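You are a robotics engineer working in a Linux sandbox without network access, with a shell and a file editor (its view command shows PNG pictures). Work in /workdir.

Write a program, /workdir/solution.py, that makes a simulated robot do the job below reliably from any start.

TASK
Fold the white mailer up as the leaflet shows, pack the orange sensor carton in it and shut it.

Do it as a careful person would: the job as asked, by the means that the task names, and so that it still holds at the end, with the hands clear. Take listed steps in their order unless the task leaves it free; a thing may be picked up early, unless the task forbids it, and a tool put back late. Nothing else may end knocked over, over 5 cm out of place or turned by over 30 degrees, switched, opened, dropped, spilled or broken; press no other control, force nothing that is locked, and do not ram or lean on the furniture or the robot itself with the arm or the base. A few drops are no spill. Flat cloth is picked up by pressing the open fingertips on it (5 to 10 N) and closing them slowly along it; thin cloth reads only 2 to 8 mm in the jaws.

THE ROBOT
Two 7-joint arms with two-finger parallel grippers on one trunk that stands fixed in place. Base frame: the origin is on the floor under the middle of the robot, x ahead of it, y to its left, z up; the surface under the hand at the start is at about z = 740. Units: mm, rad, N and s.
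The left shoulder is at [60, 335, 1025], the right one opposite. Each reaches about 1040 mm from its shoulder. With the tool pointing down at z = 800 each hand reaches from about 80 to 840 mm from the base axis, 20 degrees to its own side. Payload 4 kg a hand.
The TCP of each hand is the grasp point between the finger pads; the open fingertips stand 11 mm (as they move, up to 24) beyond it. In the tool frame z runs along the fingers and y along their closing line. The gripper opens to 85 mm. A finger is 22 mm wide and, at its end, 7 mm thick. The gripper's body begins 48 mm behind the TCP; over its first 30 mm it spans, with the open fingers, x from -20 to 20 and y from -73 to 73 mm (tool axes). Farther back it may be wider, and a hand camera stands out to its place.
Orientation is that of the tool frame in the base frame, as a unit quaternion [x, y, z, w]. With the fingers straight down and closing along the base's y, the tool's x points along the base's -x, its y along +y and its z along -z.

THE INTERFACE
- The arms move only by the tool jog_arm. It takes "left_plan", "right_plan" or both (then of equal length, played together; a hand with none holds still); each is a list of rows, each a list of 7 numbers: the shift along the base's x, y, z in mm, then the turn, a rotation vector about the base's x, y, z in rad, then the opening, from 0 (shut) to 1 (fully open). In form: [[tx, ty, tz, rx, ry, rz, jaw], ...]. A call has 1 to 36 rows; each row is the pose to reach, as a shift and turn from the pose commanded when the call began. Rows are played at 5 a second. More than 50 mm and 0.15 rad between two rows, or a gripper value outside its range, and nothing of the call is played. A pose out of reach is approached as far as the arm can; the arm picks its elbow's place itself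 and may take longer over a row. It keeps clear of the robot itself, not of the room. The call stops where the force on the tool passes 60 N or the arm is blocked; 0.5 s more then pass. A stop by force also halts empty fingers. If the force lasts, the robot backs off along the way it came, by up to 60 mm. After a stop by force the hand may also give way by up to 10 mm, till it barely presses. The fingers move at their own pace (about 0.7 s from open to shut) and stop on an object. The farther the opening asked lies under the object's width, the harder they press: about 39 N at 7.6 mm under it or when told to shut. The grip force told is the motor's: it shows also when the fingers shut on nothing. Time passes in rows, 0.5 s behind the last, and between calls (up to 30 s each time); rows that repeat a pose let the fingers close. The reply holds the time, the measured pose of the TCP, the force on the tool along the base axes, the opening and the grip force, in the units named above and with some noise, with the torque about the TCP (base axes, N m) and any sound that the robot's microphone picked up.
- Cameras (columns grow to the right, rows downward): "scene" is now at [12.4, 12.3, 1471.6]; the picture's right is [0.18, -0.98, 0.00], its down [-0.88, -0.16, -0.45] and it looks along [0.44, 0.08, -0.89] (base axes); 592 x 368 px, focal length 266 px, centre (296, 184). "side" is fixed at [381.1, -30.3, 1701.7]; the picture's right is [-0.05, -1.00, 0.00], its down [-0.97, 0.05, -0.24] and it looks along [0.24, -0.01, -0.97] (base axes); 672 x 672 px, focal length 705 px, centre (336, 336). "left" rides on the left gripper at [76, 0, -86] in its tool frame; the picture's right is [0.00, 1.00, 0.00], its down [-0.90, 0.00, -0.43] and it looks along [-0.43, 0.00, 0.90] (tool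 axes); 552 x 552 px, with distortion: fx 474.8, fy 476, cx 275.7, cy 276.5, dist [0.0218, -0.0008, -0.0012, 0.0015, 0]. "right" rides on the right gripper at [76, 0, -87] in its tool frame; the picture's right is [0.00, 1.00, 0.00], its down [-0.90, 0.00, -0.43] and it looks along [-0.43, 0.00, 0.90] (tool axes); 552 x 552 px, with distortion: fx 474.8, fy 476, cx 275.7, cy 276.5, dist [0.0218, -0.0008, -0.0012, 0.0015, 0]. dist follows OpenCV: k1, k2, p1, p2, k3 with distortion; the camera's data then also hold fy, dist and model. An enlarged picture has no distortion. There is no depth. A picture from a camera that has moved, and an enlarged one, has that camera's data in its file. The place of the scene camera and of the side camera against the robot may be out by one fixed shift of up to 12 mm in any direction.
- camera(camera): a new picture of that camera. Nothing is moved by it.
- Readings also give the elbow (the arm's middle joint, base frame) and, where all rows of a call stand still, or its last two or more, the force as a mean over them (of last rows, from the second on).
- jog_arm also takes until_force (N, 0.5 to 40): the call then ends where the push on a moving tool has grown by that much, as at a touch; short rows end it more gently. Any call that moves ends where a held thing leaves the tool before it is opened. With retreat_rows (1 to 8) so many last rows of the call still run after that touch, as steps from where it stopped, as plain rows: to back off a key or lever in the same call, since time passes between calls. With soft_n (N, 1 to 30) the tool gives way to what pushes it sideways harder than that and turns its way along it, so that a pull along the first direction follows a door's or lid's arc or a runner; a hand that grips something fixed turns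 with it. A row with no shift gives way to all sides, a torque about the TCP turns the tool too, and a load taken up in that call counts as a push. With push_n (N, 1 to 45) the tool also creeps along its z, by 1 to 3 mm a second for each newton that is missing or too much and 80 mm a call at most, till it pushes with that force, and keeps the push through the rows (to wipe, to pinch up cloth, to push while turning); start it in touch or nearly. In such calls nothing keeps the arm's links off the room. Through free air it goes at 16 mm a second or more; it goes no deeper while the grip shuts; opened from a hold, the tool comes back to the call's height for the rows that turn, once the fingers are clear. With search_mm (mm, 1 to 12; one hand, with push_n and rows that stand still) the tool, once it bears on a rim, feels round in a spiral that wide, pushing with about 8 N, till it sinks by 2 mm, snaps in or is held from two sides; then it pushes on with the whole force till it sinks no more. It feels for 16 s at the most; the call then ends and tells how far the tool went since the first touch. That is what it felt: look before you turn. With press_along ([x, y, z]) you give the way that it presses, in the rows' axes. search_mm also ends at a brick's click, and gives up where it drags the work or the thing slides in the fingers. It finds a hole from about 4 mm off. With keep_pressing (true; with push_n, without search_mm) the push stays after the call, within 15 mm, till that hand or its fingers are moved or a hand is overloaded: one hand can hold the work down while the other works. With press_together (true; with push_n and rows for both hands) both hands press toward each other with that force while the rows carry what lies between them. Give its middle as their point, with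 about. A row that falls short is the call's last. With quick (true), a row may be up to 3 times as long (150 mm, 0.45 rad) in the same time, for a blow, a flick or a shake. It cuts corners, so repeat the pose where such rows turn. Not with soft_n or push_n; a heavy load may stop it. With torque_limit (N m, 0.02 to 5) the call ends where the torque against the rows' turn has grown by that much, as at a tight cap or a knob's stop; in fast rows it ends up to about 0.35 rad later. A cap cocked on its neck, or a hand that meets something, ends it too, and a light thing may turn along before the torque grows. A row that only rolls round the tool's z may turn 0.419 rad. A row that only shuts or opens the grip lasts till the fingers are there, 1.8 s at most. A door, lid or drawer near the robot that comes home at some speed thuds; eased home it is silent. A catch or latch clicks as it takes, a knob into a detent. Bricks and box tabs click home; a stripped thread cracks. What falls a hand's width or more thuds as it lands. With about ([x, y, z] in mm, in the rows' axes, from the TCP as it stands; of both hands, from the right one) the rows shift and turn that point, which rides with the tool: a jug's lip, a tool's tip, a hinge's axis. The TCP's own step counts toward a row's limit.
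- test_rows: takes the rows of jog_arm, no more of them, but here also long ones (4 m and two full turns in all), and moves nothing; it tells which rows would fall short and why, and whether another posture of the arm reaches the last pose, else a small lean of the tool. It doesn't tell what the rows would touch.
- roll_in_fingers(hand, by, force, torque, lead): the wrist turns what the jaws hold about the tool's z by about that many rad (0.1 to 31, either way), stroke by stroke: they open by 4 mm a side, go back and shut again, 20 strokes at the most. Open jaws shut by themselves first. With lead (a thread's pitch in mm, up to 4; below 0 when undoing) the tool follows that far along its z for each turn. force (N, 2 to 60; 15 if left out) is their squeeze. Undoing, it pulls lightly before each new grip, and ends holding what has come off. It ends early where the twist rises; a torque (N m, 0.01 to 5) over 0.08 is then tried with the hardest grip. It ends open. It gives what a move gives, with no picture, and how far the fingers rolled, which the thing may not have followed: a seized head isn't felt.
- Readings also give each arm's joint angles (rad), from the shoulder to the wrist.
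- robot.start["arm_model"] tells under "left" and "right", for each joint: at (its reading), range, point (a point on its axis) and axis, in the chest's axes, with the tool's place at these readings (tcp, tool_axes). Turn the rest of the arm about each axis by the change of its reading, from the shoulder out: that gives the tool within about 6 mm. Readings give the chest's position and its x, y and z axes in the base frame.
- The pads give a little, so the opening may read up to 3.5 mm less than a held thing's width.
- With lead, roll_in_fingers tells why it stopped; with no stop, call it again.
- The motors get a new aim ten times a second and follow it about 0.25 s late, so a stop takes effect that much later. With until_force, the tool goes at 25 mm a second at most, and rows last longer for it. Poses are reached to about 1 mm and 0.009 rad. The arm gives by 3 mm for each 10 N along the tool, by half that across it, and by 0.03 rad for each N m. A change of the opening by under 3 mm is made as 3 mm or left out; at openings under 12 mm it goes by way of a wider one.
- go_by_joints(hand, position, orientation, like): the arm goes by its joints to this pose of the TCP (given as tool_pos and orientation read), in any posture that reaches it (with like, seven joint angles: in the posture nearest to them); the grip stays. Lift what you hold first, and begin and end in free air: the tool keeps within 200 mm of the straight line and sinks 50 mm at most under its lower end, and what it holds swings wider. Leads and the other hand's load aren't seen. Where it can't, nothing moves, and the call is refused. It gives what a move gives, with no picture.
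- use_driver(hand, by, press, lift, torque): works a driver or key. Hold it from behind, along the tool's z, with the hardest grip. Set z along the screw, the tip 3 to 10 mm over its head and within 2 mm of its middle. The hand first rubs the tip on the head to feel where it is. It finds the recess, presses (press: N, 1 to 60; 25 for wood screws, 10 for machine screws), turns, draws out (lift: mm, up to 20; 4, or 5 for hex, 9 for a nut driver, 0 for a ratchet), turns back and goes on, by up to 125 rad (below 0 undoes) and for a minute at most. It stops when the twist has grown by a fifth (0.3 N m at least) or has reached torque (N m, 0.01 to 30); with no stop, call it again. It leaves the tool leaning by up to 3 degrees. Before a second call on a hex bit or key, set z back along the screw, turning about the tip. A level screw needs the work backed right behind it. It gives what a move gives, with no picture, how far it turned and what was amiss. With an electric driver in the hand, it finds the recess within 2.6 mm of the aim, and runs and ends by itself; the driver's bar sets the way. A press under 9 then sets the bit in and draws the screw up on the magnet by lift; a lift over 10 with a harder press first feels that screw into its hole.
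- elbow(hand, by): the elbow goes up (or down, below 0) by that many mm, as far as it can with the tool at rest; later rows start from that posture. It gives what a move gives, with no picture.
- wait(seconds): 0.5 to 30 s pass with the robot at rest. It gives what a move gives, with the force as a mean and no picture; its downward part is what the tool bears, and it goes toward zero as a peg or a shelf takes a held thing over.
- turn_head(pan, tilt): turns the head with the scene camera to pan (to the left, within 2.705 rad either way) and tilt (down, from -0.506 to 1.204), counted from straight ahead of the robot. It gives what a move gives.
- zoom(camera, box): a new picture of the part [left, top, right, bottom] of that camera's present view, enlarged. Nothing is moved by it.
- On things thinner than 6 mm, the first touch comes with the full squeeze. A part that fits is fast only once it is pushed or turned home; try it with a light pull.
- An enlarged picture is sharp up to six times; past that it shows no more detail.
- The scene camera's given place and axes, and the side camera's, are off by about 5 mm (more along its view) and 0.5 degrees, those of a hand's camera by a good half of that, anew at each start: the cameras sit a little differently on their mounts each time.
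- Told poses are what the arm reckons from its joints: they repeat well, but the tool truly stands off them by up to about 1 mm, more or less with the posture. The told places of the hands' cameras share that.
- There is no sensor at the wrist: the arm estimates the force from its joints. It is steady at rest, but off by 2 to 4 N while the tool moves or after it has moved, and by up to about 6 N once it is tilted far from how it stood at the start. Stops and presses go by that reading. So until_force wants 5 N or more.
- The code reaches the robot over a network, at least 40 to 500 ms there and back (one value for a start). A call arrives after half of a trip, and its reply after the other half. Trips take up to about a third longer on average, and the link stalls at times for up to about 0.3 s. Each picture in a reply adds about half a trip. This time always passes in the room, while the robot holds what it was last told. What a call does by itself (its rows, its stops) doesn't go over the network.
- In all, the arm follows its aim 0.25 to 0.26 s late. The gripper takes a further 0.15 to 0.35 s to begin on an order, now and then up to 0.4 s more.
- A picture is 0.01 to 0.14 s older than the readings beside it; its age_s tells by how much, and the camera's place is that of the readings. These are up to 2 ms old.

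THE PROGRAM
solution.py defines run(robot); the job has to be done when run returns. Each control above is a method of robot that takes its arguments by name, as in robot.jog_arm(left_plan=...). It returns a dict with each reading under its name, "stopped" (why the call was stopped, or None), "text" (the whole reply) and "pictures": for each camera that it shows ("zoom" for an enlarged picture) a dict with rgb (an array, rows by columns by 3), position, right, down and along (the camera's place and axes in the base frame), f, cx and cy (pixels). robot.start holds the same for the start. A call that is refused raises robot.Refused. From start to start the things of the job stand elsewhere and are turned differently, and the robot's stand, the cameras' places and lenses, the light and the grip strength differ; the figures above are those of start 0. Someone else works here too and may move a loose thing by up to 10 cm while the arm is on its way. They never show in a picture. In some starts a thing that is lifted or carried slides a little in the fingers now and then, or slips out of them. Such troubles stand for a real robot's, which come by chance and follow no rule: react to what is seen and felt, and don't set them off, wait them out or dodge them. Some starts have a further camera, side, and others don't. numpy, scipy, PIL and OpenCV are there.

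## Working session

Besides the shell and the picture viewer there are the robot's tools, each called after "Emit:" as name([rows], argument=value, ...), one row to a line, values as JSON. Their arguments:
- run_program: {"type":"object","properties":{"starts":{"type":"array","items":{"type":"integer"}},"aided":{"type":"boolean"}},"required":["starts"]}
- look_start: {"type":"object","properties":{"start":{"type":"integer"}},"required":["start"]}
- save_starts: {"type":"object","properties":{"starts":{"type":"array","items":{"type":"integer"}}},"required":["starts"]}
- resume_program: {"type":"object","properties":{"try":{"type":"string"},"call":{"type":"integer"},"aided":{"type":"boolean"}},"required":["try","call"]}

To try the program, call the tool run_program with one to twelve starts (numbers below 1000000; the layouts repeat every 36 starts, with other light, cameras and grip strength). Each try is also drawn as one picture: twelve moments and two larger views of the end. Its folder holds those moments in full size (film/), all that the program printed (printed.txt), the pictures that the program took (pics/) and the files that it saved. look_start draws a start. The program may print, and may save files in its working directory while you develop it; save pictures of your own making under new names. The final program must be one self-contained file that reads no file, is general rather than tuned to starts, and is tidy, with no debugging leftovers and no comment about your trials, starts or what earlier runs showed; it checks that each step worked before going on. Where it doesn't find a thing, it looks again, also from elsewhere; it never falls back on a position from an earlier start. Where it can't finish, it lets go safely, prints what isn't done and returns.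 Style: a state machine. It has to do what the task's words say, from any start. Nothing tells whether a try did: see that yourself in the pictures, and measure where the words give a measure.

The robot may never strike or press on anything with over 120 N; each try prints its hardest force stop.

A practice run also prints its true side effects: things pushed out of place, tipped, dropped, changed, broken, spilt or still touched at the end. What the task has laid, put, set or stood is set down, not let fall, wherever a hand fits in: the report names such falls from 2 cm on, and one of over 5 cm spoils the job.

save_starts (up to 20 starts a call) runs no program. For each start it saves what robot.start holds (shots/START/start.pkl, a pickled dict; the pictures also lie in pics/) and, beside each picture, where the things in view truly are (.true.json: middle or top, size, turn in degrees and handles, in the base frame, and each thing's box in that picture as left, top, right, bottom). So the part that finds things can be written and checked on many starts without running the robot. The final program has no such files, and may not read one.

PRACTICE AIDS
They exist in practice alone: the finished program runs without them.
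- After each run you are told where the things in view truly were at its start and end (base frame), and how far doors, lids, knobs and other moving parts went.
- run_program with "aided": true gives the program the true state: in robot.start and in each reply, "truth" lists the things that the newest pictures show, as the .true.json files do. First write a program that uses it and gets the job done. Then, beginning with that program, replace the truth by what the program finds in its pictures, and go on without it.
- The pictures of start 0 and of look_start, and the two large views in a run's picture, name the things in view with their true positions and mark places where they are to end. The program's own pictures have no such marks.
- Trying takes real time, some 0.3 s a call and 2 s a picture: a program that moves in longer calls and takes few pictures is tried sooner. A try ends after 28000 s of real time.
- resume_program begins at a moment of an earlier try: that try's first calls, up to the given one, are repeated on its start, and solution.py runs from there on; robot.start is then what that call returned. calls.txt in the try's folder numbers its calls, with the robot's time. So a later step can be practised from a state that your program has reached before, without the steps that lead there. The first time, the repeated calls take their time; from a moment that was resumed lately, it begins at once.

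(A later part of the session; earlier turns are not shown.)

View /workdir/runs/083_start229/film.png

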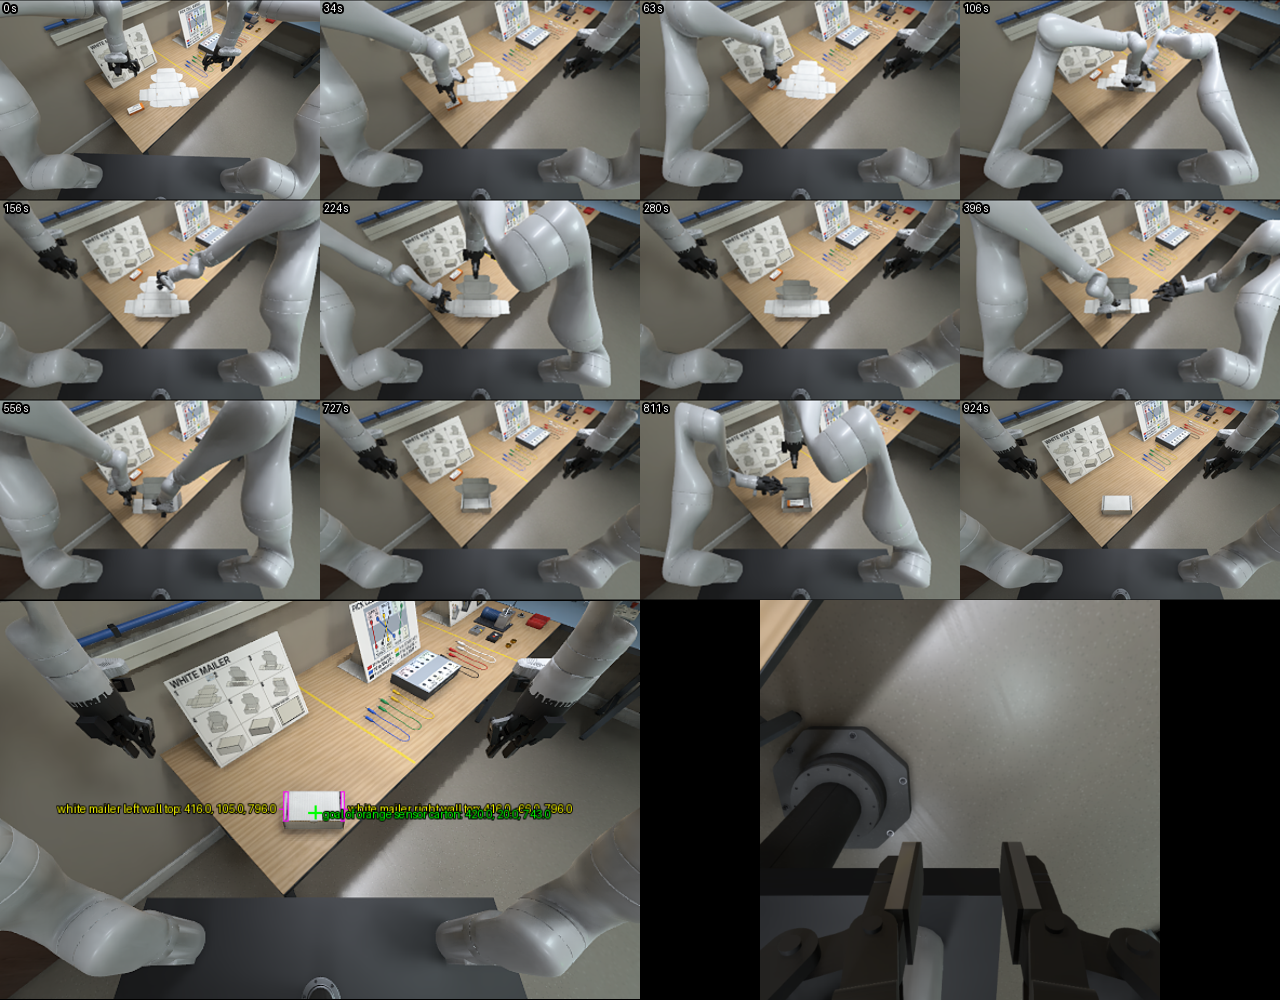

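View /workdir/runs/083_start233/film.png

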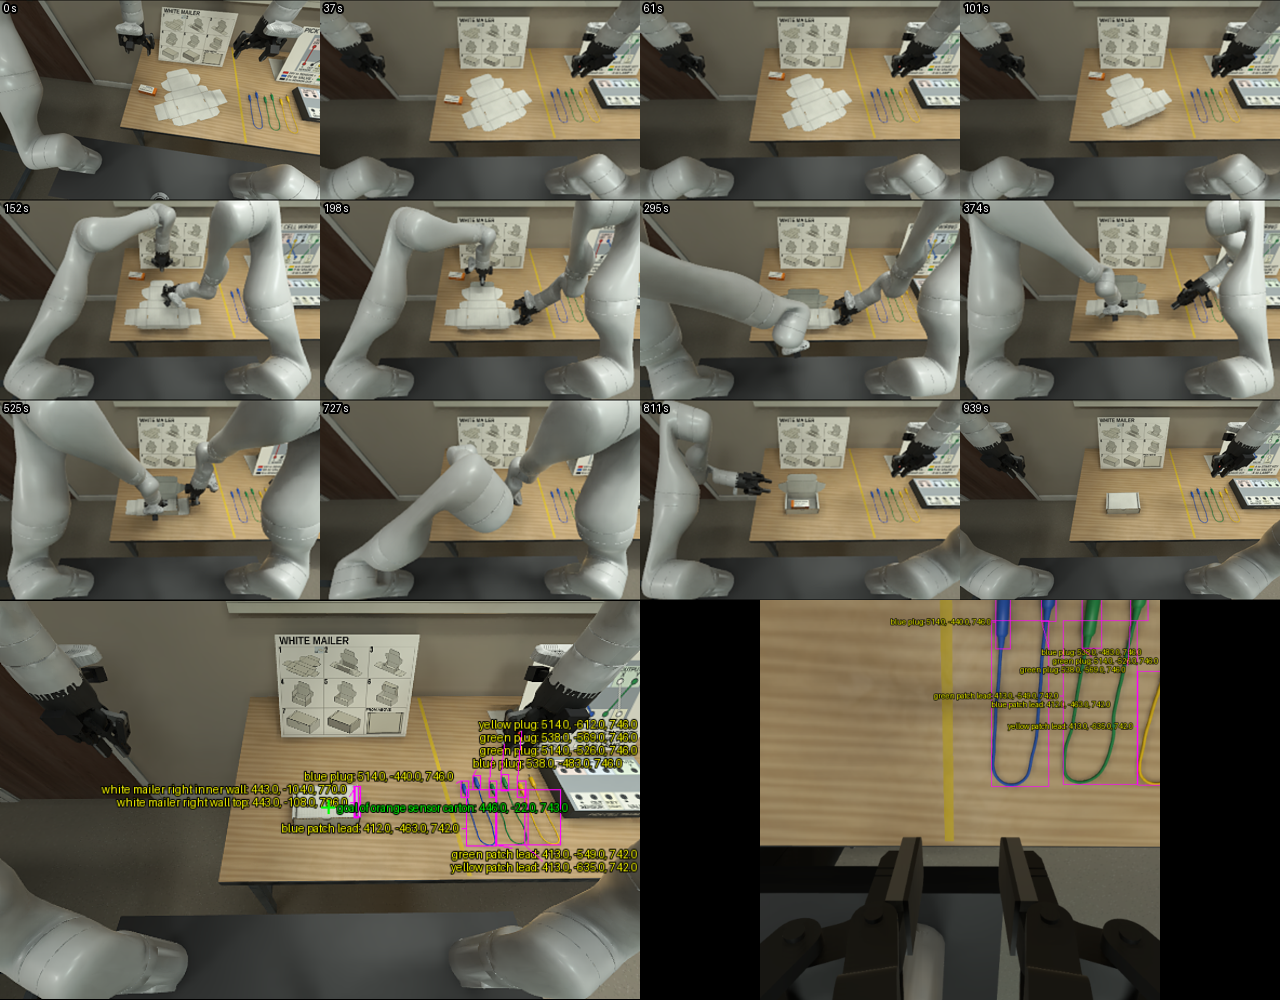

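```bash
cd /workdir && cmp solution.py runs/083_start235/solution.py && echo "identical to tried file"; grep -nE "open\(|np\.load|pickle|imread|imwrite|truth|DEBUG|TODO|start [0-9]|trial|earlier run" solution.py; grep -nE "^import|^from" solution.py; sed -n 1,40p solution.py; tail -n 110 solution.py
```

```text
identical to tried file
7:import re
8:from collections import Counter, namedtuple
9:from contextlib import suppress
10:from enum import Enum
12:import cv2
13:import numpy as np
14:from numpy import degrees as deg, radians as rad
15:from scipy.spatial.transform import Rotation
"""Folds the white mailer, packs the orange sensor carton in it and shuts it.

Lengths are in mm, hinge angles and leans in degrees, headings in rad.
The mailer's frame has its origin under the middle of its floor, x along its length and y toward the lid.
A side is -1 (left) or +1 (right); it names a hand, and the side of the mailer where that hand works.
"""
import re
from collections import Counter, namedtuple
from contextlib import suppress
from enum import Enum

import cv2
import numpy as np
from numpy import degrees as deg, radians as rad
from scipy.spatial.transform import Rotation

TABLE_Z = 740.0
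CARD = 3.0
CARTON = np.array([100.0, 42.0, 28.0])
FULL_OPENING = 85.3
PINCH = CARD  # the opening of fingers that are told to shut on the card
LEFT, RIGHT = -1, 1
SIDES = (LEFT, RIGHT)
HAND = {LEFT: "left", RIGHT: "right"}
EX, EY, EZ = np.eye(3)


class Setback(Exception):
    """A step did not go as meant; the scene has to be looked at again."""


class OutOfReach(Setback):
    """An arm fell short of a pose."""


# ---------------------------------------------------------------- geometry

def vec(*values):
    return np.array(values, float)

            self.creep(presser, (85, 63), (81, 58), (78, 53), (78, 48))
            self.body.wait(6)
            self.move(presser, (82, 58), (95, 70), (140, 90), (170, 130), step=12)
        sprung = dict(zip(side_chain(side), (52, 55, 64)))
        self.approach(roller)
        self.move(roller, (160, 74, 62, 25))
        self.expect(sprung)
        self.move(roller, (100, 76, 62, 25), (84, 64, 62, 25), step=8)
        self.creep(roller, (72, 60, 46, 25), (60, 58, 34, 22), (57, 46, 35), (56, 26, 38))
        if self.body.width(side) > 44:
            raise Setback("the inner wall is caught")
        self.creep(roller, (61, 22, 30), (71, 21, 20))
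        for _ in range(3):  # pinch the walls together, press the mailer flat, then ease off and stroke the tab down
            self.creep(roller, (77, 22, 14), (80, 24, 10, 0, 0), (86, 21, 10, 0, 0), (86, 21, 14), (86, 12, 14))
            if self.body.clicks > clicks:
                break
        self.move(roller, (83, 15, 14), (70, 22, 30), (70, 22, 30), (70, 90, 30))
        if self.body.clicks == clicks:
            raise Setback("the tab did not click home")
        self.approach(presser, 82, 95)
        self.move(presser, (82, 64))
        self.move(presser, (82, 48), step=4)
        self.move(presser, (82, 110))
        self.expect(locked_side(side))
        self.unsure = {("outer", side): sprung["outer", side]}

    def pack(self):
        nearer = LEFT if self.mailer.frame.from_base(self.carton.frame.origin)[0] < 0 else RIGHT
        room, side, camera = self.planner.grasp([self.carton], [nearer])
        if room < 0:
            _, side, camera = self.planner.grasp([self.carton])
        self.hold_front_wall(wall_holder(-side, 51, 58), 45)
        frame = self.mailer.frame

        def place(x, y):
            return self.carton._replace(frame=Frame(*frame.to_base((side * x, y, 0))[:2], frame.yaw))

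        self.pick_carton(side, camera)
        self.travel(side, grasp_pose(place(170, -45), side, 15))
        self.check_carton(side)
        self.expect({"lid": -2, "tuck": -11})
        self.body.go(side, [grasp_pose(place(x, -45), side, 72) for x in (170, 10)])
        self.body.go(side, [grasp_pose(place(10, -1), side, 68)], 12)
        self.put_carton(side, side, place(10, -1), CARD)
        self.body.go(side, [grasp_pose(place(10, -50), side, rise, self.carton.size[1] + 8) for rise in (70, 100)], 15)

    def bend_flaps(self):
        first = min(SIDES, key=lambda side: self.mailer["wing", side] > 40)
        if self.mailer["wing", first] > 40:
            self.hold_front_wall(wall_holder(-first), 32)
            self.pinch_wing(first)
            self.let_go(-first)
            self.pinch_wing(-first)
        else:
            fingers = wing_folder(first)
            self.approach(fingers, 160, 25, 54)
            self.look("lid")
            self.move(fingers, (52, 25, 54), (52, 44, 15), *[(52, 50, PINCH)] * 2, step=15)
            self.check_grip(first, CARD, "the lid")
            self.pinch_wing(-first)
            self.move(fingers, *[(52, 32, 40)] * 3, (150, 32, 40), step=20)
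            self.pinch_wing(first)
        self.holder = first
        self.free_wing(-first)
        bender = tuck_bender(-first)
        self.approach(bender)
        self.expect({"tuck": 52})
        arc = [on_tuck(0, angle, 36)[1:] + (3.5 * cosd(min(angle, 90)), 0) for angle in (0, 15, 30, 45, 60, 75, 90, 108)]
        self.move(bender, (90, 188), arc[0])
        self.move(bender, *arc, step=6)
        self.move(bender, arc[-2], arc[-3], (25, 225), step=15)
        self.free_wing(first)

    def shut(self):
        """The tuck flap is bent well under while the lid comes down, so that it slips in behind the front wall."""
        shutter = lid_shutter(RIGHT)
        self.hold_down(ridge_holder(LEFT), 25)
        start = self.mailer["lid"]
        way = [on_tuck(max(lid, min(start + 3 * i - 5, 58)), tuck, 28)[1:] + (3.5, 0) for i, (lid, tuck) in enumerate(
            [(-5, 20), (3, 55), (6, 70), (12, 85), (25, 98), (40, 112), (50, 122), (58, 126), (65, 124)])]
        self.approach(shutter, way[0][0], 220)
        self.move(shutter, way[0])
        self.expect({"lid": 91, "tuck": 89})
        self.creep(shutter, *way[1:])
        self.creep(shutter, (-41, 66), (-44, 63), (-47, 61), (-54, 59, 70), (-56, 56, 70), (-56, 53, 70), step=4)
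        self.body.wait(6)
        self.move(shutter, (-56, 64, 70), (-56, 85, 70), *[(-30, 85, 0)] * 3, (-30, 66, 0), step=8)
        self.move(shutter, (-30, 53, 0), step=3)
        self.body.wait(6)
        self.lid_home = fingertips(self.body.pose(shutter.side))[:, 2].max() < TABLE_Z + 59
        self.move(shutter, (-30, 66, 0), step=4)
        self.move(shutter, (-30, 220, 0))
        if not self.lid_home:
            raise Setback("the lid did not go all the way down")


def run(robot):
    job = Job(robot)
    while pending := list(job.pending()):
        state, part = pending[0]
        job.tries[state, part] += 1
        if job.tries[state, part] > MOST_TRIES[state]:
            job.give_up()
            print("Not done:", "; ".join(dict.fromkeys(state.value for state, _ in pending)))
            return
        try:
            job.enter(state, part)
        except Setback as setback:
            print(f"Setback while trying to {state.value}: {setback}")
    print("The carton is packed and the mailer is shut.")
```

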